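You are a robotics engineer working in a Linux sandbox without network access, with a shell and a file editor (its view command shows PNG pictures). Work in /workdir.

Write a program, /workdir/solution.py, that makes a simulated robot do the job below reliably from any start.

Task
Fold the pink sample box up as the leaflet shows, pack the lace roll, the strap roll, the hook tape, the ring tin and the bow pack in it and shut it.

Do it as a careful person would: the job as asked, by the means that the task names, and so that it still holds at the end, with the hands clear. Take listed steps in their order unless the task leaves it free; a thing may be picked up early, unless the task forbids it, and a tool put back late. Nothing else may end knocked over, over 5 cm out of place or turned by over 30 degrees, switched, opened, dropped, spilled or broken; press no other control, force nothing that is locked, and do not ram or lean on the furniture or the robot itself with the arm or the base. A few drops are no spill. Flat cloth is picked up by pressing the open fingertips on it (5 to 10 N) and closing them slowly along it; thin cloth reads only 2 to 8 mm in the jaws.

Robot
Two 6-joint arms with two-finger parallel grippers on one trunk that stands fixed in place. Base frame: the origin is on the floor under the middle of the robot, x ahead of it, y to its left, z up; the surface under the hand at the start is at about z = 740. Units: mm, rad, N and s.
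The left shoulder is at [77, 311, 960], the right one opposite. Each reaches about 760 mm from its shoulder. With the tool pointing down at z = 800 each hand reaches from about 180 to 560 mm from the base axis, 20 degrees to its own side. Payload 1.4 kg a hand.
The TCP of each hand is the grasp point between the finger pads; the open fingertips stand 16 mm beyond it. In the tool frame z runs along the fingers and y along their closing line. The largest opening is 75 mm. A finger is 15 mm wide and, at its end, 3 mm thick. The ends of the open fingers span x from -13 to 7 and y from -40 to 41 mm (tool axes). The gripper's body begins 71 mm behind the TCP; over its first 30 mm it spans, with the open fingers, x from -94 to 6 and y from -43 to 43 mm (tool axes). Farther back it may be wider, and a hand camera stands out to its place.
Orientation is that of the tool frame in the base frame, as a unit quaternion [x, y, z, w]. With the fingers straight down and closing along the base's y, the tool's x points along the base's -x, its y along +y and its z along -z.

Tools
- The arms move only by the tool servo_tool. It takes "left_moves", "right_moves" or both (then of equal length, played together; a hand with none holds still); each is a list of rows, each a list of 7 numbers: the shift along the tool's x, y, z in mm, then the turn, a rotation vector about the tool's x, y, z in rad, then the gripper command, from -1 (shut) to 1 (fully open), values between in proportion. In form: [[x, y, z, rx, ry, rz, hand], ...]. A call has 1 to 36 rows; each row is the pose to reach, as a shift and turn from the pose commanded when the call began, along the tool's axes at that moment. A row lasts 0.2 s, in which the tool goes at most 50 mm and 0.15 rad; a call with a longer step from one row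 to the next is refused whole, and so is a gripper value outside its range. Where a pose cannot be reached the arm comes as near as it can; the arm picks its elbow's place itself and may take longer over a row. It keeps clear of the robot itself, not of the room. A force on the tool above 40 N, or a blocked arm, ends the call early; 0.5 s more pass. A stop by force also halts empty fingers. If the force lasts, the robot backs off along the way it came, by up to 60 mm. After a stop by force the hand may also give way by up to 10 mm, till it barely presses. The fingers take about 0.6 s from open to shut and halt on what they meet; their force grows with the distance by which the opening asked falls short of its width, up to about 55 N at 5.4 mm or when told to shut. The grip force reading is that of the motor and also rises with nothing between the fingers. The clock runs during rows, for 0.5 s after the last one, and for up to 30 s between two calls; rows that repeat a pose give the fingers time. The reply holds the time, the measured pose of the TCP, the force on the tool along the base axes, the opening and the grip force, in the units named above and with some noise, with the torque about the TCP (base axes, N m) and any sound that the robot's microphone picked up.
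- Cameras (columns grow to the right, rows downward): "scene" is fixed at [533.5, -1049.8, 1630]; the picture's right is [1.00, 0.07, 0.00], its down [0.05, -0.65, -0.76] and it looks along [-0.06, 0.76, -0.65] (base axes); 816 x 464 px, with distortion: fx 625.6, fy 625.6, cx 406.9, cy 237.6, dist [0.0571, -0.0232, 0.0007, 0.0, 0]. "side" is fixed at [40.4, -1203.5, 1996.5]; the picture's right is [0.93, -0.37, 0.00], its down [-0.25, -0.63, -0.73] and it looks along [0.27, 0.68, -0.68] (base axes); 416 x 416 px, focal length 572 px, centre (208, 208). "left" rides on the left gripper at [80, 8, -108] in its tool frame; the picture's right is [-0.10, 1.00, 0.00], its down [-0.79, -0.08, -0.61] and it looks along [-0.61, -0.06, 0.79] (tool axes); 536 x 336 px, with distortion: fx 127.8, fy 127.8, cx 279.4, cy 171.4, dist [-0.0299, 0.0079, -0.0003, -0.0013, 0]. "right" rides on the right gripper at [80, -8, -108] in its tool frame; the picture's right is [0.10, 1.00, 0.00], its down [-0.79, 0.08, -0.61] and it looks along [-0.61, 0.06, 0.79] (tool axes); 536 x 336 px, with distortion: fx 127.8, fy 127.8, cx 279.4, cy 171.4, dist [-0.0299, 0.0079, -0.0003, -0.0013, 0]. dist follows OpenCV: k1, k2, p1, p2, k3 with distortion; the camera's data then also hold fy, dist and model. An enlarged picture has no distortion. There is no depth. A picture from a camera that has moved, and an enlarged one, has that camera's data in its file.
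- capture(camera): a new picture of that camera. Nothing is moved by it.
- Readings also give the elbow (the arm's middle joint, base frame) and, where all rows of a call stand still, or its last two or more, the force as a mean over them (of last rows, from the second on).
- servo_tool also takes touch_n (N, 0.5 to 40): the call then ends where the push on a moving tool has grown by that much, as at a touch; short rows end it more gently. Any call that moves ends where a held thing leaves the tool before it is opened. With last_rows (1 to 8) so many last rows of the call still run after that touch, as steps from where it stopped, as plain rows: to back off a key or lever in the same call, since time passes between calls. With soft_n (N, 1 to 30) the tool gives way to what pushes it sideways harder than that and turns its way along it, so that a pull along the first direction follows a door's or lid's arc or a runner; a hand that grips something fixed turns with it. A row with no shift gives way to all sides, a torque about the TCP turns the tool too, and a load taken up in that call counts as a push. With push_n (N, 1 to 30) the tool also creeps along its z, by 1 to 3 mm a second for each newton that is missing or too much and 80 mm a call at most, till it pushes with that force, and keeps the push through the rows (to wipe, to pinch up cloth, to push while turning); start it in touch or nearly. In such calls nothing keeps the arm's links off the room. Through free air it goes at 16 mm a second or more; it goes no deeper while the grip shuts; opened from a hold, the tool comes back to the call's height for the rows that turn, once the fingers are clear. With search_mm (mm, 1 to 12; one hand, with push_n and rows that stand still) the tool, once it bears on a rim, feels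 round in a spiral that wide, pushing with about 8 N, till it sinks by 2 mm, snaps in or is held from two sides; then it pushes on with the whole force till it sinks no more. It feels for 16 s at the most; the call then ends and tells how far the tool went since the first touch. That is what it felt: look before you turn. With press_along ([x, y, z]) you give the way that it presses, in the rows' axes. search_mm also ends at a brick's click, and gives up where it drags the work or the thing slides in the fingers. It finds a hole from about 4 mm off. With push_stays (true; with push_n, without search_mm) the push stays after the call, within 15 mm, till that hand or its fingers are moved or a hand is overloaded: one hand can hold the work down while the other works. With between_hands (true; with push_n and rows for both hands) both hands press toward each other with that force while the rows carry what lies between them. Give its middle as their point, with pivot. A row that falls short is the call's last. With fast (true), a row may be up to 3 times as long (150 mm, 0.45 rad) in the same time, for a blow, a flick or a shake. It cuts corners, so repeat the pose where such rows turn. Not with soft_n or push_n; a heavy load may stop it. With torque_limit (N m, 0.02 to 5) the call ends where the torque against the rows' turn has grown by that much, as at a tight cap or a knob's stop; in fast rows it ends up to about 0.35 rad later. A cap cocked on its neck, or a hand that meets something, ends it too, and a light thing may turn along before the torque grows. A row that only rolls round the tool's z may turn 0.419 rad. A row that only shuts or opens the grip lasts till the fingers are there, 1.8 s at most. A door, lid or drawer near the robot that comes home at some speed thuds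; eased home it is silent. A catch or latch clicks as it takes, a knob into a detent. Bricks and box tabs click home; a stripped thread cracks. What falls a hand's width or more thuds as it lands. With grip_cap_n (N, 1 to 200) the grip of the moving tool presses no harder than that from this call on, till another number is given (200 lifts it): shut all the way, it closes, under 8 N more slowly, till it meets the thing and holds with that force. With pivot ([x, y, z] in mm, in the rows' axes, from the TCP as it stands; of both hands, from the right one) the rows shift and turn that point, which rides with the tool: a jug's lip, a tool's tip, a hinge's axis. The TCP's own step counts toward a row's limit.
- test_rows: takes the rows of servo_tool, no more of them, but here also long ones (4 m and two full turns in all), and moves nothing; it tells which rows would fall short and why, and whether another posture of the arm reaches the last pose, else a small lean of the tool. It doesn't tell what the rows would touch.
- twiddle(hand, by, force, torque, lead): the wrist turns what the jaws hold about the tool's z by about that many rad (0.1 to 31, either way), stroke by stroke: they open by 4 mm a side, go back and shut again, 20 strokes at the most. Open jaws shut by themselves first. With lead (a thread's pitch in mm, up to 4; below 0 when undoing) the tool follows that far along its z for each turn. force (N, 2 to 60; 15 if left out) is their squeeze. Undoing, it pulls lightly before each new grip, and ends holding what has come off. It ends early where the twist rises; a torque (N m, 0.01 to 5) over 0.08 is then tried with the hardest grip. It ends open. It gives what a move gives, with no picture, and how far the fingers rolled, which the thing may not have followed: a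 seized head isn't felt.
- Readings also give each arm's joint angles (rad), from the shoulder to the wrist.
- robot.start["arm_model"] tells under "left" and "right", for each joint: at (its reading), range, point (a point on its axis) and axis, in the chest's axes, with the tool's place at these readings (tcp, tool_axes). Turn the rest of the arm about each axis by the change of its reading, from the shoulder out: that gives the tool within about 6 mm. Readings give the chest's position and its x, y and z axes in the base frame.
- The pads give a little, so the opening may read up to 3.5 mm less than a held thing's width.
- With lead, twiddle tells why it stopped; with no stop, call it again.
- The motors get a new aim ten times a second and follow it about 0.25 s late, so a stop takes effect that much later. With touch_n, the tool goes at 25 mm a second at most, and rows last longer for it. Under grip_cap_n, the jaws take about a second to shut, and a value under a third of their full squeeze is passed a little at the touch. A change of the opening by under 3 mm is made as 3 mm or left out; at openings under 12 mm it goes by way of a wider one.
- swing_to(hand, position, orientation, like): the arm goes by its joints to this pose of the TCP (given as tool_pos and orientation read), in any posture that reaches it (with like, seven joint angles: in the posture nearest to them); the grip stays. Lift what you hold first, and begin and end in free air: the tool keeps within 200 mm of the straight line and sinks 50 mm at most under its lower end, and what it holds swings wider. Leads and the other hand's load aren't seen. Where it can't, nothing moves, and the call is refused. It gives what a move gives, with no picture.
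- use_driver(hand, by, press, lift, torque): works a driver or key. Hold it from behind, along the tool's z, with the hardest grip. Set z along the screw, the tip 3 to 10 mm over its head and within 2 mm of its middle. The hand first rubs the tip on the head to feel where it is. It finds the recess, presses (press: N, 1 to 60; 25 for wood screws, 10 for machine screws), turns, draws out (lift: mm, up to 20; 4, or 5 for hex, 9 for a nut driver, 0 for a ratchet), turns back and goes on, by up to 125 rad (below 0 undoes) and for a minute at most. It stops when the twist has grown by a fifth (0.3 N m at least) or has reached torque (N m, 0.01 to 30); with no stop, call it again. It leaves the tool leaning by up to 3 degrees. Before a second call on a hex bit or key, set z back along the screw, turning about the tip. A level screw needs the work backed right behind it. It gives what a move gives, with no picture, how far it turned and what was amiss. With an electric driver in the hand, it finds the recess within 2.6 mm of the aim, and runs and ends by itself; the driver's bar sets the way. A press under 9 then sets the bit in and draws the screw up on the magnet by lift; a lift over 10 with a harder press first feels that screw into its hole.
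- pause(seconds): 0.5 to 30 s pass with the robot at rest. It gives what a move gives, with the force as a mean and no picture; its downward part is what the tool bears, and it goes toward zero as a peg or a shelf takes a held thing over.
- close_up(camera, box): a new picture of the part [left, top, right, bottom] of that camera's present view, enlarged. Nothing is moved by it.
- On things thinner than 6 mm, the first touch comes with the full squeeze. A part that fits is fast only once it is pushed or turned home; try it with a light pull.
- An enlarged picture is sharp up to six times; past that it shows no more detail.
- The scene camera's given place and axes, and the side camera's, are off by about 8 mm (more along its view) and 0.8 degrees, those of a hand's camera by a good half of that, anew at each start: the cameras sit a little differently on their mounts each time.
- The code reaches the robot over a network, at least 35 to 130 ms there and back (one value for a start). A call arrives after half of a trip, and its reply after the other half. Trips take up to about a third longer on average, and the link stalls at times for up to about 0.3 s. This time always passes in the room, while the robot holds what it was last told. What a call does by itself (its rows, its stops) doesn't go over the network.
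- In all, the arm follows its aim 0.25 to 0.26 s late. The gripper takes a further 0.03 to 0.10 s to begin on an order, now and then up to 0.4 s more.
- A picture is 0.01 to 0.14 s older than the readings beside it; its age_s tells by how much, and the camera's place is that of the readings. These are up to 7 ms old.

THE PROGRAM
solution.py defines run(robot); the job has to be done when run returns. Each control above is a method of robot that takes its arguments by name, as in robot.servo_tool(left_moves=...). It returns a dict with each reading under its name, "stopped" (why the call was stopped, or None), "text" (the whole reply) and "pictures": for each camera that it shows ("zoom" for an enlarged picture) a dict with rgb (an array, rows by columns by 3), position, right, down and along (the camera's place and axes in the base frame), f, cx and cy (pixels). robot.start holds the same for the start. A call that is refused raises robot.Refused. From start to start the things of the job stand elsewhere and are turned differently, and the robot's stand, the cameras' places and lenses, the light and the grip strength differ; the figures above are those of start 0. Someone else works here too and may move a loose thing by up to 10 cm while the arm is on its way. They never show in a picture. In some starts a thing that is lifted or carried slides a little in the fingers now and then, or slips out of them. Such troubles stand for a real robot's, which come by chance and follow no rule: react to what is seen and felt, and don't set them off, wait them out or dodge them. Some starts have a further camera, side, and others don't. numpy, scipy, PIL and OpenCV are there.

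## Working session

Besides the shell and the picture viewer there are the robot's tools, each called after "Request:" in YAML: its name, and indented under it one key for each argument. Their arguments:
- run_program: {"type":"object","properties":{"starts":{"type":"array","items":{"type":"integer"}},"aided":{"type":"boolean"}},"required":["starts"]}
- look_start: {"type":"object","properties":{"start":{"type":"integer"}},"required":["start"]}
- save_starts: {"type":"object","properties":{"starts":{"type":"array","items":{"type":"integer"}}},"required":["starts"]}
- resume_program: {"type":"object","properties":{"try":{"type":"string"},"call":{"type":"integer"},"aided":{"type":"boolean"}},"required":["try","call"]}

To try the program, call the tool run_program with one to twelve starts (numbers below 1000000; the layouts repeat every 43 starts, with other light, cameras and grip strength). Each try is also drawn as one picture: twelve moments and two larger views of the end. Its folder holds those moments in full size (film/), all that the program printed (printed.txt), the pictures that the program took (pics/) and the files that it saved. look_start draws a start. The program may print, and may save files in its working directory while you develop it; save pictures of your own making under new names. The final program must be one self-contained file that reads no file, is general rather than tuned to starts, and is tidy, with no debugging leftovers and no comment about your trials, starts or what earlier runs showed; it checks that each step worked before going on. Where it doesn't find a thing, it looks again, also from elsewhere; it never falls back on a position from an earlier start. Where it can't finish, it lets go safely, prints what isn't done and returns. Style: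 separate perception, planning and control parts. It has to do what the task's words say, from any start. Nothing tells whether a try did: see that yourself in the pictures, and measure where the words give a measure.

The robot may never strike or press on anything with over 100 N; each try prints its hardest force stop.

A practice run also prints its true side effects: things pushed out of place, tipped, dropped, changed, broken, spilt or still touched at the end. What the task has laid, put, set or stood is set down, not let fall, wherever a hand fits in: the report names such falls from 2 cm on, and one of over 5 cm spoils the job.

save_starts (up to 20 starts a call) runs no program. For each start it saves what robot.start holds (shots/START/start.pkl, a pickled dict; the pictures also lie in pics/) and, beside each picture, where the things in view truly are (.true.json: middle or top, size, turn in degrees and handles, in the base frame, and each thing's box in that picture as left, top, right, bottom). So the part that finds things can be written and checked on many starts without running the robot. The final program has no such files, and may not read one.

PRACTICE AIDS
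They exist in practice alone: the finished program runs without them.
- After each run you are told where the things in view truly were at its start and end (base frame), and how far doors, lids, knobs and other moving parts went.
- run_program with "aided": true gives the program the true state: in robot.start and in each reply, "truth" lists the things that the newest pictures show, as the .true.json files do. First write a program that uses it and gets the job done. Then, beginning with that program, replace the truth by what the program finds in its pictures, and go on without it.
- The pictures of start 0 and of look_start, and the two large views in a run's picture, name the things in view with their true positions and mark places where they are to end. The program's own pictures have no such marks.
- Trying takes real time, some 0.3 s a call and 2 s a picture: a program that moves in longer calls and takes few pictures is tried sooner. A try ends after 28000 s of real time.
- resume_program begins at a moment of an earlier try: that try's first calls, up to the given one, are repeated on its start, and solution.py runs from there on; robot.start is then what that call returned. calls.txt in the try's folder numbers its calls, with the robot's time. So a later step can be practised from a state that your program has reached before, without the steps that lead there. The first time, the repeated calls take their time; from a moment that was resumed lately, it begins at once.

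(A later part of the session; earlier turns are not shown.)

```bash
cd /workdir && cat n/f_skills.py
```

```text
# ---------------------------------------------------------------------------
# Control: the skills, each a planned move carried out under the eyes
# ---------------------------------------------------------------------------

def displacement(first, second):
    """How far the box's corners lie apart at two places."""
    return length(Carton(first).corners("base") - Carton(second).corners("base")).max()


class Skills:
    def __init__(self, rig, eyes, planner):
        self.rig, self.eyes, self.planner, self.room = rig, eyes, planner, eyes.room
        self.squeeze = 15           # on a flat panel's edge: enough to lift it, too little to make the standing finger skid
        self.flap_is_in = False

    @property
    def carton(self):
        return self.eyes.carton or Carton(level(430, 60, self.room.height, 0))

    # -- getting about and looking --

    def rise(self, arm, height=85):
        self.rig.shift(arm, 12 * Z, step=18)
        self.rig.move({arm: [Aim(arm.pose_at(self.planner.raised(arm, arm.aim.tool, height)))]})

    def travel(self, arm, aim, load=None):
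        """Up and across, to over an aim. An empty hand takes the aim's opening first."""
        rig = self.rig
        way, cost = self.planner.route(arm, aim, self.carton, load)
        if cost > 3 * UNFIT:
            raise Trouble("no clear way for the %s arm" % arm.side)
        arm.bias[:] = 0
        if np.abs(way[0] - arm.q).max() > 0.03:
            rig.move({arm: [Aim(arm.pose_at(way[0]))]}, hold=2 * arm.adrift)
        if load is None:
            rig.anchor(arm)
            across = [Aim(None, aim.width)] * 2 + [Aim(arm.pose_at(q)) for q in way[1:]]
            rig.move({arm: across}, step=38, swing=True, hold=1, grip_cap_n=200)
        else:
            rig.move({arm: [Aim(arm.pose_at(q)) for q in way[1:]]}, step=28, swing=True, hold=1)

    def go(self, arm, tool):
        if length(arm.aim.tool[:3, 3] - tool[:3, 3]) > 20 or length(rotvec(arm.aim.tool[:3, :3].T @ tool[:3, :3])) > 0.1:
            self.travel(arm, Aim(tool, 75))
            if length(arm.aim.tool[:3, 3] - tool[:3, 3]) > 20:
                self.rig.move({arm: [Aim(tool)]}, hold=1)

    def park(self, arm):
        self.go(arm, parking(arm))

    def look(self, arm, drift=3):
        """Bring the belief about the box up to date, from where the hand is."""
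        eyes = self.eyes
        if not (eyes.track(eyes.shoot(arm, edge_points(self.carton)), drift) or eyes.track(eyes.shoot(arm), 3 * drift)):
            raise Trouble("the box is not as expected")
        return self.carton

    def inspect(self, arm, names, elsewhere=False):
        """Go where some panels and the rest of the box show well, and measure the folds afresh."""
        self.park(self.rig.other(arm))
        self.go(arm, self.planner.inspection_pose(self.eyes.cameras[arm], self.carton, names, elsewhere))
        self.eyes.doubt_folds()
        return self.look(arm, 6)

    def approach(self, arm, aim_for, tolerance=1.5):
        """Go over a pose that is tied to the box, make sure that the box is still there, and go down to it."""
        before = self.carton
        self.travel(arm, aim_for(before))
        carton = self.look(arm)
        if displacement(before.place, carton.place) > 22:
            raise Trouble("the box has been moved")
        aim = aim_for(carton)
        self.rig.move({arm: [Aim(shifted(aim.tool, Z * (arm.aim.tool[2, 3] - aim.tool[2, 3]) * 0.9), aim.width), aim]}, step=25, hold=1)
        self.rig.settle(arm, tolerance)
        return carton

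    def hold_down(self, hold):
        self.park(self.rig.other(hold.arm))
        carton = self.approach(hold.arm, lambda carton: hold.aim(carton, 8), 2)
        self.rig.move({hold.arm: [hold.aim(carton), hold.aim(carton, 0, True)]}, step=10, hold=1)
        return carton

    def let_go(self):
        """Take both hands off the card."""
        for action in (self.rig.unload, lambda arm: self.rig.grip(arm, min(75, arm.width + 22), hold=2), self.rise):
            for arm in self.rig.arms:
                with contextlib.suppress(Trouble):
                    action(arm)

    # -- folding with one hand --

    def lift_off(self, grip, stand, tilt):
        """Open the jaws over a standing finger, then take the hand up."""
        rig, arm = self.rig, grip.arm
        rig.move({arm: [stand(tilt, 75, ask=75)] * 3}, step=8)
        rig.move({arm: [stand(tilt, 75, 0), stand(tilt - 4, 75, 0, height=8), stand(0, 75, 0, height=32)]}, step=22, turn=0.1, hold=1)
        rig.anchor(arm)

    def stroke(self, grip, dip, squeeze, peak):
        """Pinch a panel's edge, tilt the hand about the standing finger and let the jaws close, up to this fold at most.

        Gives "skidded" if the standing finger gave way, "reached" if the fold got to the peak, else None.
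        """
        rig, arm, carton, press = self.rig, grip.arm, self.carton, grip.press
        rest, outcome = grip.rest(carton), None
        inset, tilt = grip.inset(rest), grip.TILT
        least = grip.opening(inset, peak)

        def stand(tilt, width, press=press, ask=None, height=0):
            return grip.stand(carton, tilt, inset, height, width, press, ask)

        rig.move({arm: [stand(-dip, 75, 0, 75, 6 + dip)]}, step=15, hold=1)
        rig.settle(arm)
        rig.move({arm: [stand(-dip, 75, 0), stand(-dip, 75)]}, step=10, hold=1)
        with contextlib.suppress(Slip):
            rig.move({arm: [stand(-dip, grip.span(rest, 0), ask=least - 1.5)]}, hold=4, grip_cap_n=squeeze * grip.effort)
            slack = arm.width - grip.span(rest, 0)
            if slack < -12 and rest < 25:
                tilt, outcome = 0, "skidded"
            else:
                rig.move({arm: [stand(t, max(least, grip.span(rest, t) + slack)) for t in np.linspace(0, tilt, 9)]}, step=12, turn=0.08)
                if rest > 14:
                    rig.move({arm: [stand(tilt, arm.width)]}, step=8, hold=5)
                outcome = "reached" if arm.width < least + 2 else None
        self.lift_off(grip, stand, tilt)
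        self.eyes.expect([{grip.name: rest + more} for more in (22, 0, 36, 50)], 8)
        self.look(arm, 6)
        return outcome

    def raise_panel(self, grip, enough, peak):
        """Bend a panel up from the table, stroke by stroke, until it stays at this angle."""
        arm, misses, dip = grip.arm, 0, 3
        self.park(self.rig.other(arm))
        start = self.approach(arm, lambda carton: grip.stand(carton, 0, grip.inset(grip.rest(carton)), 30, 75, ask=75), 3)
        while grip.rest(self.carton) < enough and misses < 3 and displacement(start.place, self.carton.place) < 30:
            before = grip.rest(self.carton)
            outcome = self.stroke(grip, dip if before < 8 else 2, self.squeeze, peak)
            gain = grip.rest(self.carton) - before
            if outcome == "skidded":
                dip, self.squeeze = 7 - dip, max(11, self.squeeze - 1.5)
            elif gain < 10 and before < 30:
                self.squeeze = min(19, self.squeeze + 1.5)
            elif outcome == "reached":
                peak += np.clip((enough + 3 - grip.rest(self.carton)) / 0.66, 0, 12)
            misses += gain < 4
        self.rise(arm)
        self.inspect(arm, [grip.name])

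    def overfold(self, grip, peak):
        """Press a standing panel over to this angle."""
        rig, arm, tilt = self.rig, grip.arm, grip.TILT
        self.park(rig.other(arm))
        carton = self.approach(arm, lambda carton: grip.stand(carton, 10, grip.inset(grip.rest(carton)), 45, 75, ask=75), 3)
        inset = grip.inset(grip.rest(carton))

        def stand(tilt, width, press=grip.press, ask=None, height=0):
            return grip.stand(carton, tilt, inset, height, width, press, width if ask is None else ask)

        flush, tilts = grip.opening(inset, 90 + tilt), np.linspace(10, tilt, 7)
        rig.move({arm: [stand(10, 75, 0, height=6)]}, step=15, hold=1)
        rig.settle(arm)
        rig.move({arm: [stand(10, 75, 0), stand(10, 75)]}, step=10, hold=1)
        self.eyes.expect([{grip.name: 86}, {grip.name: 72}, {}], 8)
        with contextlib.suppress(Slip):
            rig.move({arm: list(map(stand, tilts, np.linspace(70, flush, 7)))}, step=8, turn=0.06, grip_cap_n=30)
            widths = np.linspace(flush, grip.opening(inset, peak), 4)[1:]
            rig.move({arm: [stand(tilt, width, ask=width - 2) for width in np.repeat(widths, 2)]}, step=8, hold=16)
        rig.move({arm: list(map(stand, tilts[::-1], np.linspace(32, 75, 7)))}, step=8, turn=0.08)
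        self.lift_off(grip, stand, 10)
        self.rise(arm)

    def crease(self, grip, wanted):
        """Press a standing panel over, each time farther, until it springs back to this angle."""
        peak, start = peak_for(wanted) + grip.lag, self.carton
        for _ in range(3):
            self.overfold(grip, min(peak, grip.utmost))
            done = any(grip.rest(self.inspect(grip.arm, [grip.name], again)) > wanted - 2 for again in (False, True))
            if done or peak >= grip.utmost or displacement(start.place, self.carton.place) > 18:
                break
            peak += np.clip((wanted - grip.rest(self.carton)) / 0.66, 3, 8)

    def clasp(self, arm, aim, squeeze):
        """Go down over a standing panel and take it between the fingers."""
        self.rig.move({arm: [aim]}, step=15, hold=1)
        self.rig.grip(arm, 0, hold=3, grip_cap_n=squeeze)
        if not 1 < arm.width < 16:
            raise Trouble("the fingers have missed the card")

    def bend_back(self, clasp):
        """Take some of the set out of a fold."""
        rig, arm, name = self.rig, clasp.arm, clasp.grip.name
        self.park(rig.other(arm))
        carton = self.approach(arm, lambda carton: clasp.aim(carton, 45, 30))
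        rest, far = carton.folds[name], clasp.ends[-1].folds[name]
        self.clasp(arm, clasp.aim(carton), 20)
        self.eyes.expect([{name: rest - less} for less in (10, 0, 22)], 8)
        rig.move({arm: [clasp.aim(carton.folded({name: angle})) for angle in np.linspace(rest, far, 6)]}, step=10, hold=3)
        rig.move({arm: [clasp.aim(carton.folded({name: far + 25}))]}, step=10)
        rig.grip(arm, 25, hold=2)
        rig.shift(arm, -40 * arm.aim.tool[:3, 2], step=20)
        self.rise(arm)
        self.inspect(arm, [name])

    # -- moving the box --

    def draw(self, clasp):
        """Draw the box along by a standing wall."""
        rig, arm = self.rig, clasp.arm
        self.park(rig.other(arm))
        carton = self.approach(arm, lambda carton: clasp.aim(carton, 45, 32))
        self.clasp(arm, clasp.aim(carton), 20)
        sweep = self.planner.sweep(carton, clasp.ends[-1].place)
        rig.move({arm: [clasp.aim(state) for state in sweep]}, step=12, turn=0.06, hold=2)
        self.eyes.believe(sweep[-1])
        rig.grip(arm, 28, hold=2)
        self.rise(arm)
        self.look(arm, 9)

    def drag(self, hold):
        """Drag the flat blank along under the fingertips."""
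        arm, carton = hold.arm, self.hold_down(hold)
        aim = hold.aim(carton.placed(hold.places[-1]), 0, True)
        aim.force = aim.force + 0.35 * hold.press * unit(hold.places[-1][:3, 3] - carton.place[:3, 3] + 1e-6)
        self.rig.move({arm: [aim]}, step=10, hold=2)
        self.rig.move({arm: [Aim(arm.true(), force=-Z * hold.press)]}, step=15, hold=1)
        self.eyes.believe(carton.placed(shifted(carton.place, (arm.true() - hold.aim(carton).tool)[:3, 3] * [1, 1, 0])))
        self.rise(arm)
        self.look(arm, 12)

    # -- folding with two hands --

    def fold_ear(self, roll, hold):
        rig, arm, side = self.rig, roll.arm, PANELS[roll.name].parent
        self.hold_down(hold)
        carton = self.approach(arm, lambda carton: roll.entry(carton, 45))
        rig.move({arm: [roll.entry(carton)]}, step=15)
        self.clasp(arm, roll.aim(carton, roll.first), 20)
        self.eyes.expect([{roll.name: angle, side: carton.folds[side]} for angle in (85, 65, 45)] + [{}], [8, 3])
        rig.move({arm: [roll.aim(carton, angle) for angle in np.linspace(roll.first, roll.last, 8)]}, step=10, hold=15)
        rig.move({arm: [roll.aim(carton, angle) for angle in (135, 115, 100, 90)]}, step=12)
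        rig.grip(arm, 20, hold=2)
        self.rise(arm)
        self.rise(hold.arm)
        self.inspect(arm, [roll.name])

    def stand_front(self, roll, hold):
        """Stand the front wall up by its strip and catch it between the fingers."""
        rig, arm = self.rig, roll.arm
        self.hold_down(hold)
        carton = self.approach(arm, lambda carton: shifted_aim(roll.aim(carton, roll.from_rest(carton)[0]), 8 * Z), 0.8)
        self.eyes.expect([dict(zip(roll.PANELS, angles))
                          for angles in ((86, 84, 10, 95, 95), (86, 70, 5, 95, 95), *roll.FALLEN)] + [{}], [6, 8, 4, 5, 5])
        steps = roll.from_rest(carton)
        rig.move({arm: [roll.aim(carton, step) for step in steps]}, step=8, grip_cap_n=20)
        catch = roll.CATCH[-1:] if steps[-1] in roll.CARRY else roll.CATCH
        for first, last, rows in zip(steps[-1:] + catch, catch, (7, 3, 3)):
            rig.knead(arm, [roll.aim(carton, step) for step in np.linspace(first, last, rows + 1)[1:]], step=8)
        self.rise(hold.arm)
        self.park(hold.arm)
        if self.look(arm).folds["front wall"] < 65:
            raise Trouble("the wall has got away")
        return carton

    def seat_tabs(self, roll, carton):
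        """Squeeze the inner wall against the front wall till its tabs catch, then push it down by its faces."""
        rig, arm = self.rig, roll.arm
        for ask in (0, 11.5, 0):
            rig.knead(arm, [roll.aim(carton, (8, 10, 0, 9, 0, 1), ask)], step=8, hold=5, grip_cap_n=200)
        if not 5 < arm.width < 12:
            raise Trouble("the inner wall has not gone home")
        rig.move({arm: [roll.aim(carton, (8, 12, 0, 10, 0, 0), 28)] * 2 + [roll.aim(carton, (17, 32, 0, 28, 0, 0))]}, step=15, hold=1)
        rig.grip(arm, 7.5, hold=4)
        for down in (14, 23):
            rig.knead(arm, [roll.aim(carton, (8, 30, 0, 10, 0, down), 7.5)], step=8, hold=2)
        with contextlib.suppress(Slip):
            rig.unload(arm)
        rig.grip(arm, 28, hold=2)

    def press_top(self, roll, carton, along):
        """Press on the front wall's top."""
        rig, arm, aside = self.rig, roll.arm, carton.placed(carton.place @ level(along, 0, 0, 0))
        rig.move({arm: [roll.aim(aside, (3, 58, 0, 0, 0, 0))]}, step=15, hold=3, grip_cap_n=10)
        rig.settle(arm)
        rig.move({arm: [roll.aim(aside, (3, 48, 0, 0, 0, press)) for press in (0, 22)]}, step=8, hold=3)
        rig.move({arm: [roll.aim(aside, (3, height, 0, 0, 0, 0)) for height in (48, 62)]}, step=15)

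    def lock_front(self, roll, hold):
        """Stand the front wall up, roll its strip over the ears and seat its tabs in the base."""
        rig, arm, seated = self.rig, roll.arm, self.rig.clicks + 2
        carton = self.stand_front(roll, hold)
        self.eyes.expect([dict(zip(roll.PANELS + ("left side", "right side"), angles))
                          for angles in ((90, 84, 96, 90, 90, 89, 89), *roll.FALLEN[3:6])], 4)
        for step in roll.ROLL:
            rig.knead(arm, [roll.aim(carton, step)], step=8)
        if arm.tip()[2] > self.room.height + 28:
            raise Trouble("the strip has caught on an ear")
        for squeeze in (25, 40):
            if arm.width > 14:
                rig.knead(arm, [roll.aim(carton, (12, 10, 0, 15, 0, 1), 0)], step=8, hold=4, grip_cap_n=squeeze)
        for _ in range(3):
            self.seat_tabs(roll, carton)
            if rig.clicks >= seated:
                break
            rig.move({arm: [roll.aim(carton, (17, 10, 0, 28, 0, 0))]}, step=12)
        rig.move({arm: [roll.aim(carton, (17, 75, 0, 28, 0, 0))]}, step=20, hold=1)
        rig.anchor(arm)
        carton = self.look(arm, 6)
        for along in (0, -35, 35):
            if carton.folds["front wall"] > 80 and (rig.clicks < seated or not along):
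                self.press_top(roll, carton, along)
        self.rise(arm)
        self.inspect(arm, roll.PANELS)

    def crease_lid(self, lift, hold):
        """Lift the lid by a wing, so far that it stays off the table."""
        rig, arm = self.rig, lift.arm
        self.hold_down(hold)
        carton = self.approach(arm, lambda carton: shifted_aim(lift.aim(carton, 0, 30), 45 * Z))
        self.clasp(arm, lift.aim(carton, 0), 10)
        self.eyes.expect([{"back wall": angle, "lid": angle / 6} for angle in (15, 6, 24, 0)], [5, 3])
        rig.move({arm: [lift.aim(carton, angle) for angle in np.linspace(0, lift.TOP, 7)]}, step=18, hold=8)
        rig.move({arm: [lift.aim(carton, angle) for angle in np.linspace(lift.TOP, 18, 5)]}, step=22)
        rig.grip(arm, 25, hold=2)
        rig.shift(arm, -35 * arm.aim.tool[:3, 2], step=20)
        self.rise(hold.arm)
        self.look(arm, 6)

    def lift_lid(self, push):
        """Push the lid up from where it rests, through the move's steps."""
        arm, steps = push.arm, push.from_rest(self.carton)
        carton = self.approach(arm, lambda carton: shifted_aim(push.aim(carton, steps[0]), 38 * carton.place[:3, 1]), 3)
        self.rig.move({arm: [push.aim(carton, step) for step in steps]}, step=14, hold=2)
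        return carton

    def stand_lid(self, push, hold):
        """Push the back wall upright and let it sink back to where it rests."""
        rig, arm = self.rig, push.arm
        self.hold_down(hold)
        carton = self.lift_lid(push)
        self.eyes.expect(LidPush.RESTS, [6, 8])
        rig.wait(5)
        rig.move({arm: [push.aim(carton, step) for step in push.RAISE[:2:-1]]}, step=20)
        rig.shift(arm, 40 * carton.place[:3, 1], step=20)
        self.rise(hold.arm)
        self.inspect(hold.arm, ["back wall"])

    def lower_lid(self, push, tuck):
        """One hand brings the lid over while the other chocks the box and then goes over the lid's corner."""
        rig, arm, chock = self.rig, push.arm, Chock(tuck.grip, push.grip)
        self.hold_down(chock)
        carton = self.lift_lid(push)
        self.eyes.expect([{"back wall": 90, "lid": lid} for lid in (62, 72, 82)] + LidPush.RESTS[1::4], [2, 4])
        for step in push.SHUT:
            if sum(step[:2]) > carton.folds["back wall"] + carton.folds["lid"]:
                rig.move({arm: [push.aim(carton, step)]}, step=6, hold=1)
                rig.settle(arm, 3.5)
        rig.move({arm: [push.aim(carton, push.BEAR)]}, step=6, hold=1)
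        rig.move({chock.arm: [chock.aim(carton), chock.aim(carton, 6)]}, step=10)
        rig.move({chock.arm: [chock.aim(carton, 24), chock.aim(carton, 115), tuck.on_lid(carton, 46, -10, 70)]}, step=18, hold=2)
        seen = self.look(chock.arm, 6)
        self.eyes.expect([{"back wall": 90, "lid": lid, "lid flap": flap} for lid, flap in ((90, 90), (82, 90), (76, 66))] + LidPush.RESTS,
                         [4, 5, 6])
        if seen.folds["back wall"] + seen.folds["lid"] < 130 or displacement(carton.place, seen.place) > 35:
            raise Trouble("the lid has not come over")
        return seen

    def back_up(self, chock, carton):
        """Take a hand off the lid and chock the box from behind with it."""
        rig, arm = self.rig, chock.arm
        rig.unload(arm)
        off = shifted_aim(arm.aim, 14 * Z + 3 * carton.place[:3, 1])
        rig.move({arm: [off] + [chock.aim(carton, height) for height in (48, 22, 8)]}, step=12, hold=2)
        rig.settle(arm, 2)
        rig.move({arm: [chock.aim(carton), chock.aim(carton, 0, True)]}, step=8, hold=1)

    def lead_flap(self, tuck, carton, tilt, width):
        """Bend the flap in between the fingers and take the lid down. True if it has gone home, which it cannot with the flap outside."""
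        rig, arm = self.rig, tuck.arm
        rig.move({arm: [tuck.on_lid(carton, 67, tilt, 70, 1.2)]}, step=10, hold=1)
        rig.knead(arm, [tuck.on_lid(carton, 67, tilt, opening, 1.2) for opening in np.linspace(70, width, 6)], hold=1)
        for step in tuck.LEAD:
            rig.knead(arm, [tuck.corner(carton, step)], step=5, turn=0.05, hold=2)
            rig.settle(arm, 2)
        arm.bias[:] = 0
        for step in tuck.PRESS:
            if arm.tip()[2] > self.room.height + WALL + 2:
                rig.knead(arm, [tuck.on_lid(carton, *step)], step=6, turn=0.06, hold=3)
        return arm.tip()[2] < self.room.height + WALL + 6

    def shut_lid(self, push, tuck):
        """Take the lid over by its corner, lead the flap down behind the front wall and press the lid home."""
        rig, arm, chock, self.flap_is_in = self.rig, tuck.arm, Chock(push.grip, tuck.grip), False
        flap, carton = self.carton.folds["lid flap"], self.lower_lid(push, tuck)
        tilt, width = tuck.pinch(carton, 67, np.clip(flap, 55, 70), 28)
        rig.move({arm: [tuck.on_lid(carton, 54, tilt, 70), tuck.on_lid(carton, 66, tilt, 70, 1.2)]}, step=10, hold=2)
        self.back_up(chock, carton)
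        if not any(self.lead_flap(tuck, carton, tilt, width) for _ in range(3)):
            raise Trouble("the flap does not go in")
        rig.move({chock.arm: [chock.aim(carton, height) for height in (0, 24)]}, step=15)
        for hand in (chock.arm, arm):
            self.rise(hand, 210)
        self.flap_is_in = True
        rig.wait(3)
        self.inspect(arm, ["back wall"])

    # -- picking and placing --

    def refind(self, arm, thing, reach):
        """From over a thing: where it lies now."""
        score, place = self.eyes.spot(self.eyes.shoot(arm, thing.corners()), thing, reach)
        if score < 0.42:
            raise Trouble("the %s is not where it should be" % thing.name)
        thing.place, thing.seen = place, True

    def transfer(self, pick, put):
        """Pick a thing up and set it down elsewhere; a place in the box goes along with the box."""
        rig, arm, thing = self.rig, pick.arm, pick.thing
        self.park(rig.other(arm))
        self.travel(arm, pick.aim(ask=pick.width))
        rig.move({arm: [pick.aim(60)]}, hold=1)
        self.refind(arm, thing, 12)
        rig.move({arm: [pick.aim(32, place=thing.place)]}, step=20, hold=1)
        rig.settle(arm, 1.2)
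        rig.move({arm: [pick.aim(place=thing.place)]}, step=12, hold=1)
        rig.grip(arm, 0, hold=4, grip_cap_n=14)
        if abs(arm.width - pick.span + 1) > 5:
            raise Trouble("the fingers have missed the " + thing.name)
        held, origin, target = inverse(arm.aim.tool) @ thing.place, thing.place, put.place
        try:
            self.travel(arm, put.aim(), thing)
            thing.place, before = arm.aim.tool @ held, self.carton.place
            if lies_inside(self.carton, thing):
                target = self.look(arm).place @ inverse(before) @ target
                if displacement(before, self.carton.place) > 22:
                    raise Trouble("the box has been moved")
        except Trouble:
            if arm.width > pick.span - 8:
                thing.place = arm.aim.tool @ held
                self.travel(arm, pick.aim(place=origin), thing)
                self.set_down(pick, origin)
            raise
        self.set_down(put, target)

    def set_down(self, grasp, place):
        rig, arm, thing = self.rig, grasp.arm, grasp.thing
        height = arm.aim.tool[2, 3] - grasp.aim(place=place).tool[2, 3]
        rig.move({arm: [grasp.aim(height, place=place), grasp.aim(min(height, 34), place=place)]}, step=18, hold=1)
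        rig.settle(arm, 1.5)
        rig.move({arm: [grasp.aim(-1, place=place)]}, step=10, hold=2)
        if arm.width < grasp.span - 8:
            raise Trouble("the %s has slipped" % thing.name)
        rig.grip(arm, grasp.span + 9, hold=3)
        rig.move({arm: [grasp.aim(30, place=place), grasp.aim(70, place=place)]}, step=16, hold=1)
        rig.grip(arm, 75, hold=2)
        thing.place = place
        self.refind(arm, thing, 15)
```

```bash
cd /workdir && cat n/e_moves.py
```

```text
# ---------------------------------------------------------------------------
# Planning: the moves, each in many variants. A move has an arm, a dislike,
# and stages by which it is judged.
# ---------------------------------------------------------------------------

def crease_of(carton, name, along=0.0):
    """A point of a panel's crease, and the way out from it while the panel lies flat."""
    panel = PANELS[name]
    T = carton.frame(panel.parent)
    return apply(T, panel.crease + panel.axis * (panel.edge @ panel.axis + along)), T[:3, :3] @ panel.out


def peak_for(rest):
    """How far a crease has to be bent so that it springs back to this angle."""
    return rest / 0.66 + 14


class Straddle:
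    """One hand across a crease: one finger stands on the parent panel, the other lifts the edge."""

    TILT = 32
    LEANS = -12, -6, 0, 6, 12

    def __init__(self, arm, name, side, lean, along, press=22):
        self.arm, self.name, self.side, self.lean, self.along = arm, name, side, lean, along
        self.effort = 1.3 if name == "lid flap" else 1.08 if "wing" in name else 1      # short, wide panels are stiffer
        self.press = press * self.effort
        self.panels = (name, "inner wall") if name == "wall top" else (name,)
        self.depth = sum(PANELS[panel].depth for panel in self.panels)
        self.dislike = abs(lean) / 60 + (lean / 24) ** 2 + abs(along) / 300 + (22 - press) / 8

    def rest(self, carton):
        return sum(carton.folds[panel] for panel in self.panels)

    def axes(self, out, tilt):
        return frame(out * sind(tilt) - Z * cosd(tilt), y=(out * cosd(tilt) + Z * sind(tilt)) * self.side) \
            @ rot(self.lean * DEG * Y)

    def stand(self, carton, tilt, inset, height, width, press=0, ask=None):
        """The inner fingertip `inset` inside the crease and `height` over the card."""
        crease, out = crease_of(carton, self.name, self.along)
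        axes = self.axes(out, tilt)
        tip = np.array([5 * np.clip(-10 * axes[2, 0], -1, 1), -self.side * width / 2, 16])
        return aim_tip(axes, crease - out * inset + Z * (CARD / 2 + height), ask, -Z * press, tip)

    def clasp(self, carton, angle, radius, ask=None):
        """The fingers flat on both faces of the panel, their tips `radius` from the crease."""
        crease, out = crease_of(carton, self.name, self.along)
        return aim_tip(self.axes(out, angle - 90), crease + radius * (out * cosd(angle) + Z * sind(angle)), ask)

    def inset(self, rest):
        return min(68 - self.depth * cosd(rest), 0.7 * self.depth)

    def span(self, rest, tilt):
        """The opening at which the edge stays where it met the outer finger."""
        inset = self.inset(rest)
        rise = min(0.85, (max(0, self.depth * sind(rest) - 2) + inset * sind(tilt)) / self.depth)
        return self.depth * np.sqrt(1 - rise ** 2) + inset * cosd(tilt)

    def opening(self, inset, angle):
        """The opening at which the fully tilted hand has the panel at this angle."""
        beyond = (angle - 90 - self.TILT) * DEG
        if beyond < 0:
            return inset * cosd(self.TILT) - self.depth * np.sin(beyond) + CARD / 2
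        return inset * (cosd(self.TILT) - sind(self.TILT) * np.tan(beyond)) + CARD / 2 / np.cos(beyond)

    def stances(self, carton, inset, steps):
        touch = self.panels + (PANELS[self.name].parent,)
        return [Stage(self.stand(carton, tilt, inset, 0, width, self.press), carton, touch, width) for tilt, width in steps]

    def stages(self, carton):
        return self.stances(carton, self.inset(self.rest(carton)), ((-5, 75), (self.TILT, 45), (self.TILT, 25)))

    @classmethod
    def need(cls, arms, carton, name):
        reach = 25 if "wing" in name or name == "wall top" else 56
        return Need(carton, [cls(arm, name, side, lean, along * reach, press) for arm in arms for side in (1, -1)
                             for lean in cls.LEANS for along in (-1, -0.5, 0, 0.5, 1) for press in (22, 19.5)])


class Overfold(Straddle):
    """The same grip from farther inside: the outer fingertip passes over the crease and presses the panel down."""

    LEANS = -24, -16, -8, 0, 8, 16, 24

    @property
    def lag(self):
        """By how many degrees the panel stays behind the jaws, because the arm gives way."""
        return 12 if "wing" in self.name else 20

    @property
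    def utmost(self):
        """Beyond this the fingertip slips past the panel's edge."""
        return 163 if "wing" in self.name else 172

    def inset(self, rest):
        return min(69 - self.depth * cosd(rest), 48 if "wing" in self.name else 52)

    def stages(self, carton):
        return self.stances(carton, self.inset(self.rest(carton)), ((10, 75), (self.TILT, 28)))


class Clasp:
    """A standing panel between the fingers: to draw the box to a place by it, or to bend it back."""

    def __init__(self, grip, ends):
        self.arm, self.grip, self.ends = grip.arm, grip, ends
        self.dislike = abs(grip.lean) / 60 + abs(grip.along) / 150

    def aim(self, carton, height=0, ask=None):
        return shifted_aim(self.grip.clasp(carton, carton.folds[self.grip.name], 17, ask), Z * height)

    def stages(self, carton):
        return [Stage(self.aim(state), state, (self.grip.name,), 30) for state in self.ends]

    @classmethod
    def need(cls, arms, names, states):
        return Need(states[0], [cls(Straddle(arm, name, side, lean, along), states) for arm in arms for name in names
                                for side in (1, -1) for lean in range(-30, 31, 10) for along in (-30, 0, 30)])


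class Hold:
    """Fingertips pressed on a panel that lies on the table: both if the hand stands level, else shut."""

    def __init__(self, arm, spot, turn, lean, press, tilt=0, places=()):
        self.arm, self.spot, self.turn, self.lean, self.tilt, self.press = arm, spot, turn, lean, tilt, press
        self.width, self.places = 0 if tilt else 60, places
        self.dislike = np.hypot(lean, tilt) / 60 + 0.2 * bool(tilt)

    def aim(self, carton, height=0, pressing=False):
        axes = carton.place[:3, :3] @ frame(-Z, x=heading(self.turn * DEG)) @ rot([self.tilt * DEG, self.lean * DEG, 0])
        tip = np.array([5 * np.clip(-10 * axes[2, 0], -1, 1), -3 * np.sign(axes[2, 1]) * bool(self.tilt), 16])
        return aim_tip(axes, apply(carton.place, [*self.spot, CARD + height]), self.width, -Z * self.press * pressing, tip)

    def stages(self, carton):
        flat = [name for name in ("base", "front wall", "wall top", "inner wall", "back wall", "lid") if abs(carton.folds[name]) < 10]
        return [Stage(self.aim(state, 0, True), state, flat, margin=self.press / 2)
                for state in [carton] + [carton.placed(place) for place in self.places]]

    @classmethod
    def options(cls, arms, spots, press, tilts=(0,), places=()):
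        return [cls(arm, spot, turn, lean, press, tilt, places) for arm in arms for spot in spots for turn in range(0, 360, 30)
                for lean in (-24, -12, 0, 12, 24) for tilt in tilts]


def roles(arms, carton, direction):
    """The arm on the side to which this direction of the box points, and the other one."""
    return arms[::-1] if (carton.place[:3, :3] @ direction)[1] < 0 else arms


class Roll:
    """An ear taken from above between the fingers and turned about its crease."""

    def __init__(self, arm, name, side, lean, first):
        self.arm, self.name, self.side, self.lean, self.first = arm, name, side, lean, first
        self.last = 154 if "back" in name else 143
        self.dislike = abs(lean) / 50 + (first / 40 if first < 30 else 0)

    def aim(self, carton, angle):
        return self.around(carton.folded({self.name: angle, PANELS[self.name].parent: 88 if angle > 30 else 94}))

    def around(self, carton):
        panel, T = PANELS[self.name], carton.frame(self.name)
        up = X * np.sign(panel.edge[0])
        axes = frame(-up, x=panel.out * self.side) @ rot(self.lean * DEG * Y)
        return aim_tip(T[:3, :3] @ axes, apply(T, panel.crease + up * 125 + panel.out * (34 + 6 * self.side)))

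    def entry(self, carton, height=0):
        """The hand turned as for the first angle, but with its open jaws round the ear as that stands."""
        return aim_tip(self.aim(carton, self.first).tool[:3, :3], apply(self.around(carton).tool, TIP) + Z * height, 44)

    def stages(self, carton):
        touch = (self.name, PANELS[self.name].parent)
        return [Stage(self.entry(carton), carton, touch)] + \
            [Stage(self.aim(carton, a), carton.folded({self.name: a}), touch, 20) for a in (self.first, self.last, 70)]

    @classmethod
    def need(cls, arms, carton, name):
        rest = carton.folds[name]
        rolls = [cls(arm, name, side, lean, first) for arm in arms for side in (1, -1) for lean in range(-24, 25, 8)
                 for first in ((0, 10, 20) if rest < 15 else (rest,))]
        spots = [(x, y) for x in (-40, 40) for y in (-150, -110, -40, 40, 160, 240)]
        return Need(carton, rolls, Hold.options(arms, spots, 12))


class RollOver:
    """The leading fingertip lifts the front strip by its edge, stands the wall up and rolls the rest in."""

    # inset from the crease, height, tilt, opening, push inward, push down; the wall's fold and the strip's
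    LIFT = [(-88, 4, -25, 0, 4, 0, 0, 27), (-81, 17, -25, 0, 4.6, 0, 0, 42), (-72, 30, -25, 0, 4.3, -0.5, 6, 53),
            (-60, 43, -25, 0, 4, -1, 14, 59), (-46, 53, -25, 0, 4, -1, 26, 61), (-31, 61, -25, 0, 4, 0, 37, 63),
            (-14, 66, -25, 0, 3.8, 1.3, 50, 65), (6, 67, -18, 0, 3.2, 2.6, 66, 66), (28, 63, -6, 0, 1.8, 4.2, 87, 68)]
    # A curled strip stays between the open jaws while the outer finger lifts the wall.
    CARRY = [(inset, height, -25, 75, 5.5 * sind(wall), -5.5 * cosd(wall), wall, 100)
             for inset, height, wall in ((27, 35, 14), (32, 46, 30), (42, 59, 50), (54, 66, 70), (65, 68, 88))]
    # The jaws open over the strip, and the outer finger comes down behind the wall.
    CATCH = [(31, 62, -6, 50, 1.2, 4.2, 88, 70), (33, 55, -25, 50, 0.8, 5.5, 86, 80), (34, 52, -24, 44, 0.6, 6, 86, 84)]
    ROLL = [(36, 44, -18, 42, 0.5, 8), (34, 33, -10, 39, 0.5, 10), (29, 23, -3, 34, 0, 10), (23, 14, 0, 27, 0, 7), (20, 9, 0, 23, 0, 3)]
    PANELS = "front wall", "wall top", "inner wall", "left front ear", "right front ear"
    FALLEN = [(0, 40, 0), (14, 58, 0), (32, 58, 0), (50, 58, 0), (13, 55, 58), (52, 55, 60), (14, 108, 9)]       # how they may spring back

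    def __init__(self, arm, side, lean, along):
        self.arm, self.grip = arm, Straddle(arm, "front wall", side, lean, along)
        self.dislike = self.grip.dislike + abs(along) / 100

    def aim(self, carton, step, ask=None):
        inset, height, tilt, width, inward, down = step[:6]
        aim = self.grip.stand(carton, tilt, inset, height - CARD, width, ask=width if ask is None else ask)
        aim.force, aim.tip = inward * carton.place[:3, 1] - down * Z, aim.tip * [1, -1 if width > 70 else 1, 1]
        return aim

    def from_rest(self, carton):
        """The lift's steps from where the strip's edge rests now; a strip that is folded more takes a lower arc."""
        wall, strip = carton.folds["front wall"], carton.folds["wall top"] + carton.folds["inner wall"]
        if strip > 85:
            steps = [step for step in self.CARRY if step[6] > min(wall, 80) - 10]
            return [(steps[0][0] - gap, steps[0][1], -25, 75, 0, 0, wall, strip) for gap in (26, 12)] + steps
        _, y, z = apply(inverse(carton.place) @ carton.frame("inner wall"), PANELS["inner wall"].edge)
        inset, height, scale = y - PANELS["front wall"].crease[1], max(3, z - 17), 1 - max(0, strip - 60) / 160
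        return [(inset - gap, height, -25, 0, 0, 0, wall, strip) for gap in (20, 8)] + \
            [(step[0] * scale, step[1] * scale, *step[2:]) for step in self.LIFT if step[0] * scale > inset or step[6] > 80]

    def stages(self, carton):
        steps = self.from_rest(carton)
        return [Stage(self.aim(carton, step), carton.folded({"front wall": step[6], "wall top": step[7], "inner wall": 0}), self.PANELS)
                for step in steps[1:-2:3] + steps[-1:] + self.CATCH[1:2]]

    @classmethod
    def need(cls, arms, carton):
        arm, helper = roles(arms, carton, -Y)
        return Need(carton, [cls(arm, side, lean, along) for side in (1, -1) for lean in range(-24, 25, 8) for along in (-20, 0, 20)],
                    Hold.options([helper], list(itertools.product((-20, 0, 20), (20, 35))), 20, (-25, 0, 25)))


class WingLift:
    """A standing wing lightly between the fingers, in which it may swivel, carried up along the lid's arc."""

    TOP = 56

    def __init__(self, arm, name, side, lean, follow):
        self.arm, self.follow = arm, follow
        self.grip = Straddle(arm, name, side, lean, 20 * PANELS[name].axis[1])
        self.dislike = abs(lean) / 60 + (1 - follow) / 2

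    @staticmethod
    def raised(carton, angle):
        return carton.folded({"back wall": 0.75 * angle, "lid": 0.25 * angle})

    def aim(self, carton, angle, ask=None):
        flat = self.raised(carton, 0)
        clasp = self.grip.clasp(flat, carton.folds[self.grip.name], 15)
        T = self.raised(carton, angle).frame("lid")
        tool = T @ inverse(flat.frame("lid")) @ clasp.tool
        swivel = about(carton.place[:3, 0], apply(tool, [0, 0, 6]), -(1 - self.follow) * angle * DEG)
        return Aim(swivel @ tool, ask, T[:3, 2] * min(1.5, angle / 25))

    def stages(self, carton):
        return [Stage(self.aim(carton, a), self.raised(carton, a), (self.grip.name,), 20) for a in (0, self.TOP / 2, self.TOP)]

    @classmethod
    def need(cls, arms, carton):
        arm, helper = roles(arms, carton, Y)
        return Need(carton, [cls(arm, name, side, lean, follow) for name in ("right lid wing", "left lid wing") for side in (1, -1)
                             for lean in (-20, -10, 0, 10, 20) for follow in (0.2, 0.5, 0.8)],
                    Hold.options([helper], list(itertools.product((-30, 0, 30), (10, 40))), 12, (-20, 0, 20)))


class Chock:
    """One fingertip pressed on the table and the other one against a wall, so that the box cannot slide that way."""

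    TILT, WIDTH = -40, 36

    def __init__(self, grip, facing=None):
        """The hand is turned as for one grip, and stands in line with another at the opposite wall."""
        self.arm, self.grip, self.along = grip.arm, grip, -facing.along if facing else 0

    def aim(self, carton, height=0, pressing=False):
        crease, out = crease_of(carton, self.grip.name, self.along)
        axes = self.grip.axes(out, self.TILT)
        tip = [5 * np.clip(-10 * axes[2, 0], -1, 1), (self.WIDTH / 2 + 3) * self.grip.side, 16]
        away = (self.WIDTH + 6) * cosd(self.TILT) + min(1.3 * height, 30)
        return aim_tip(axes, crease + out * away + Z * (height - CARD / 2), self.WIDTH, -Z * 14 * pressing, tip)


class LidPush:
    """Fingertips under the lid's front corner, then on its outer face ever nearer to the hinge."""

    # back wall's fold, lid's fold, the tip's distance from the hinge (0: under the corner), tilt, push, extra push down
    RAISE = [(10, 2, 0, -30, 0.3, 0), (23, 6, 0, -30, 0.8, 0), (35, 8, 0, -30, 1, 0), (48, 11, 131, -30, 1.3, 0),
             (65, 12, 122, -30, 1.5, 0.3), (80, 12, 92, -30, 2, 1), (90, 13, 62, -30, 3, 1.5), (90, 22, 48, -28, 4, 1.5)]
    SHUT = [(90, lid, 52, -30, 4, 0) for lid in (20, 31, 42, 52, 60)]
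    BEAR = (90, 63, 50, -30, 3.5, 5)            # the rear fingertip comes to bear on the hinge
    RESTS = [{"back wall": wall, "lid": lid} for wall in (45, 58, 70, 30, 15) for lid in (8, 30, 52, 72)]

    def __init__(self, arm, side, lean, along, shutting):
        self.arm, self.grip = arm, Straddle(arm, "back wall", side, lean, along)
        self.steps, self.width = (self.RAISE[:-1], Chock.WIDTH) if shutting else (self.RAISE, 0)
        self.dislike = abs(lean) / 60 + abs(along) / 100

    @staticmethod
    def state(carton, step):
        return carton.folded({"back wall": step[0], "lid": step[1]})

    def aim(self, carton, step):
        distance, tilt, push, down = step[2:]
        T, out, lid = self.state(carton, step).frame("lid"), carton.place[:3, 1], PANELS["lid"]
        point = apply(T, [self.grip.along, lid.crease[1] + (distance or lid.depth), 0])
        if not distance:
            point = point + 22 * (out * sind(tilt) - Z * cosd(tilt))
        tip = [0, -(self.width / 2 + 3) * self.grip.side, 16]
        return aim_tip(self.grip.axes(out, tilt), point, self.width, push * T[:3, 2] - down * Z, tip)

    def from_rest(self, carton):
        """The steps from where the lid rests now."""
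        wall, lid = carton.folds["back wall"], carton.folds["lid"]
        distance = np.interp(wall + lid, *zip(*[(step[0] + step[1], step[2]) for step in self.RAISE if step[2]]))
        first = (wall, lid, distance * (wall + lid > 60), -30, 0, 0)
        return [first] + [step for step in self.steps if step[0] + step[1] > wall + lid + 8]

    def stages(self, carton):
        steps, touch = self.from_rest(carton), ("lid", "lid flap", "back wall")
        stages = [Stage(self.aim(carton, step), self.state(carton, step), touch) for step in steps[::-2] + steps[:1]]
        if self.width:
            aims = self.aim(carton, self.BEAR), Chock(self.grip).aim(carton, 0, True)
            stages += [Stage(aim, self.state(carton, self.BEAR), touch) for aim in aims]
        return stages

    @classmethod
    def need(cls, arms, carton, shutting):
        arm, helper = roles(arms, carton, Y)
        variants = list(itertools.product((1, -1), range(-24, 25, 8), (-1, 0, 1)))
        helpers = [Tuck(helper, side, lean, 30 * along) for side, lean, along in variants] if shutting else \
            Hold.options([helper], list(itertools.product((-20, 0, 20), (-20, 0))), 16, (-25, 0, 25))
        return Need(carton, [cls(arm, side, lean, 25 * along, shutting) for side, lean, along in variants], helpers)


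class Tuck:
    """A hand that first chocks the box in front, then takes the lid's corner: a fingertip on the lid, one on the flap."""

    INSET = 28          # of the fingertip on the lid, from the flap's crease
    # the lid's fold, the flap's, the outer fingertip's distance from the crease, push down, push inward
    LEAD = [(67, 96, 26, 1, 1.6), (67, 129, 26, 0.8, 3.2), (72, 129, 26, 0.8, 3.2), (78, 124, 25, 0.8, 3)]
    # the lid's fold, tilt, opening, push down
    PRESS = [(79, -16, 40, 1), (80, -14, 60, 2), (85, -16, 60, 3), (88, -16, 60, 3.5), (90, -16, 60, 5)]

    def __init__(self, arm, side, lean, along):
        self.arm, self.grip = arm, Straddle(arm, "front wall", side, lean, along)
        self.dislike = self.grip.dislike + abs(along) / 100

    def point(self, carton, name, beyond, lid, flap=0):
        """A point of the outer face of the lid or its flap, so far beyond the crease between them."""
        T = carton.folded({"back wall": 90, "lid": lid, "lid flap": flap}).frame(name)
        return apply(T, [-self.grip.along, PANELS["lid flap"].crease[1] + beyond, 0])

    def on_lid(self, carton, lid, tilt, width, down=0, inward=0):
        grip, way = self.grip, carton.place[:3, 1]
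        axes = grip.axes(-way, tilt)
        tip = np.array([5 * np.clip(-10 * axes[2, 0], -1, 1), -grip.side * width / 2, 16])
        return aim_tip(axes, self.point(carton, "lid", -self.INSET, lid), width, inward * way - down * Z, tip)

    def pinch(self, carton, lid, flap, reach):
        """The tilt and the opening with which the outer fingertip lies on the flap."""
        span = self.point(carton, "lid flap", reach, lid, flap) - self.point(carton, "lid", -self.INSET, lid)
        return np.arcsin(span[2] / length(span)) / DEG, length(span)

    def corner(self, carton, step):
        return self.on_lid(carton, step[0], *self.pinch(carton, *step[:3]), *step[3:])

    def stages(self, carton):
        aims = [Chock(self.grip).aim(carton, 0, True), self.on_lid(carton, 60, -10, 70), self.corner(carton, self.LEAD[-1]),
                self.on_lid(carton, *self.PRESS[-1])]
        return [Stage(aim, state, NAMES) for aim, state in zip(aims, [carton] + [LidPush.state(carton, (90, lid)) for lid in (60, 78, 90)])]


class Grasp:
    """The fingers round a thing that stands at some place: to pick it up there, or to set it down."""

    LEANS = -50, -43, -35, -24, -12, 0, 12, 24, 36

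    def __init__(self, arm, thing, place, turn, lean, play):
        self.arm, self.thing, self.place, self.turn, self.lean = arm, thing, place, turn, lean
        self.span = thing.size[int(turn % 180 == 0)]
        self.width = min(75, self.span + play)
        self.kind = arm, lean, self.span        # what has to stay the same while the thing is held
        self.dislike = abs(lean) / 80 + 0.5 * (self.span > 56) + 0.3 * (10 < play < 20)

    def aim(self, height=0, ask=None, place=None):
        place = self.place if place is None else place
        axes = place[:3, :3] @ frame(-Z, x=heading(self.turn * DEG)) @ rot(self.lean * DEG * Y)
        return aim_tip(axes, place[:3, 3] + Z * (10.5 + 6 * abs(sind(self.lean)) + height), ask, tip=np.array([-1, 0, 9]))

    def stages(self, carton):
        return [Stage(self.aim(height), carton, ("base",), self.width) for height in (0, 14, 55)]

    @classmethod
    def need(cls, hands, carton, thing, place, plays):
        """`hands` are pairs of an arm and a lean."""
        return Need(carton, [cls(arm, thing, place, turn, lean, play) for arm, lean in hands
                             for turn in range(0, 360, 20 if thing.is_round else 90) for play in plays])


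def lies_inside(carton, thing):
    """Whether a thing is in the box and leaves room for the lid's wings and flap."""
    x, y = apply(inverse(carton.place), thing.corners()).T[:2]
    return np.abs(x).max() < 93 and -66 < y.min() and y.max() < 79


def slots(carton, thing, things):
    """Free places in the box, each with its dislike: the middle for the smallest thing, the corners for the others."""
    def free(spots):
        places = [(carton.place @ level(x, y + 2, CARD, yaw), dislike + yaw / 4) for x, y, dislike in spots
                  for yaw in ([0] if thing.is_round else [0, np.pi / 2])]
        return [(place, dislike) for place, dislike in places
                if all(other.gaps(np.pad(thing.corners(place), ((0, 0), (0, 1)))).min() > 4
                       and length(other.place[:2, 3] - place[:2, 3]) > 40 for other in things if other.packed)]

    smallest = thing.radius == min(other.radius for other in things)
    return free([(x, y, 1.0 * smallest) for x in (-55, 55) for y in (-33, 33)] + [(0, 0, 1.5 * (not smallest))]) or \
        free([(x, y, 1 - np.hypot(x, y) / 70) for x in range(-60, 61, 10) for y in range(-36, 37, 9)])[::-1]


def stretch(arm, spots):
    """How far, in units of dislike, some spots lie beyond the easy reach of an upright hand."""
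    return np.maximum(0, length(spots[..., :2] - arm.kin.origin[:2]) - 430) / 100


def free_spots(planner, thing, sweep, taker=None):
    """Places on the table for a thing, each with its dislike: out of the box's way, and near the arm that is to take it."""
    room = planner.room
    spots = plane_grid(np.arange(max(room.near_edge + 50, 240), 650, 30), np.arange(room.ends[0] + 55, room.ends[1] - 60, 30),
                       room.height).reshape(-1, 3)
    balls = np.c_[spots, np.full(len(spots), thing.radius)]
    berth = planner.berth(spots, thing.radius, sweep)
    free = (berth > 0) & (room.thing_gaps(balls, [thing]) > 32) & (room.leaflet_gaps(balls) > 70)
    stretches = [stretch(arm, spots) for arm in planner.arms]
    dislikes = length(spots - thing.place[:3, 3]) / 400 + np.maximum(0, 70 - berth) / 60 + np.min(stretches, 0)
    if taker is not None:
        dislikes = stretch(taker, spots) * 2 + stretch(planner.other(taker), spots) + np.maximum(0, 30 - berth) / 60
    return [(level(*spots[i], yaw), dislikes[i]) for i in np.flatnonzero(free)[np.argsort(dislikes[free])[:8]]
            for yaw in ([0] if thing.is_round else np.arange(4) * np.pi / 4)]
```

```bash
cd /workdir && python3 w/lg.py 82 2 100 330 | cut -c1-220 | head -120
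```

```text
##### 082_start2
 {ls=17} d3s15p128 64.4/16 47.6/0 =18; {ls=33} d2s15p128 64.1/9 48.2/4 39.2/18 =31; {ls=59} d2s15p128 reached 61.6/9 23.5/0 23.0/0 =61;.
133 >> crease Overfold(l left side -1 L0 A28) 88 cost 0.2. {ls=81}.. {ls=85 lfe=-6 lbe=-5}.
174 >> raise_panel (l right side 1 L0 A-56) 55 128 cost 0.3. {rs=20} d3s15p128 66.9/12 52.6/0 =19; {rs=34} d2s15p128 reached 67.8/9 51.2/7 21.0/0 =34; {rs=20} d2s15p140 reached 41.4/0 21.6/0 21.3/0 =19; {rs=18} d2s15p152
238 >> raise_panel (l right side 1 L0 A-28) 55 128 cost -0.. d2s12p128 skidded 53.8/0 =18; {rs=15} d2s11p128 skidded 43.7/0 =16;. d2s11p128 skidded 53.8/0 =14; {rbe=3}
283 >> raise_panel (l right side 1 L0 A0) 55 128 cost 0.1. {rs=11} d2s11p128 skidded 52.4/0 =13;. d2s11p128 skidded 50.7/0 =12;. d2s11p128 skidded 50.4/0 =12;.
328 >> raise_panel (l right side 1 L0 A-28) 55 128 cost -0
```

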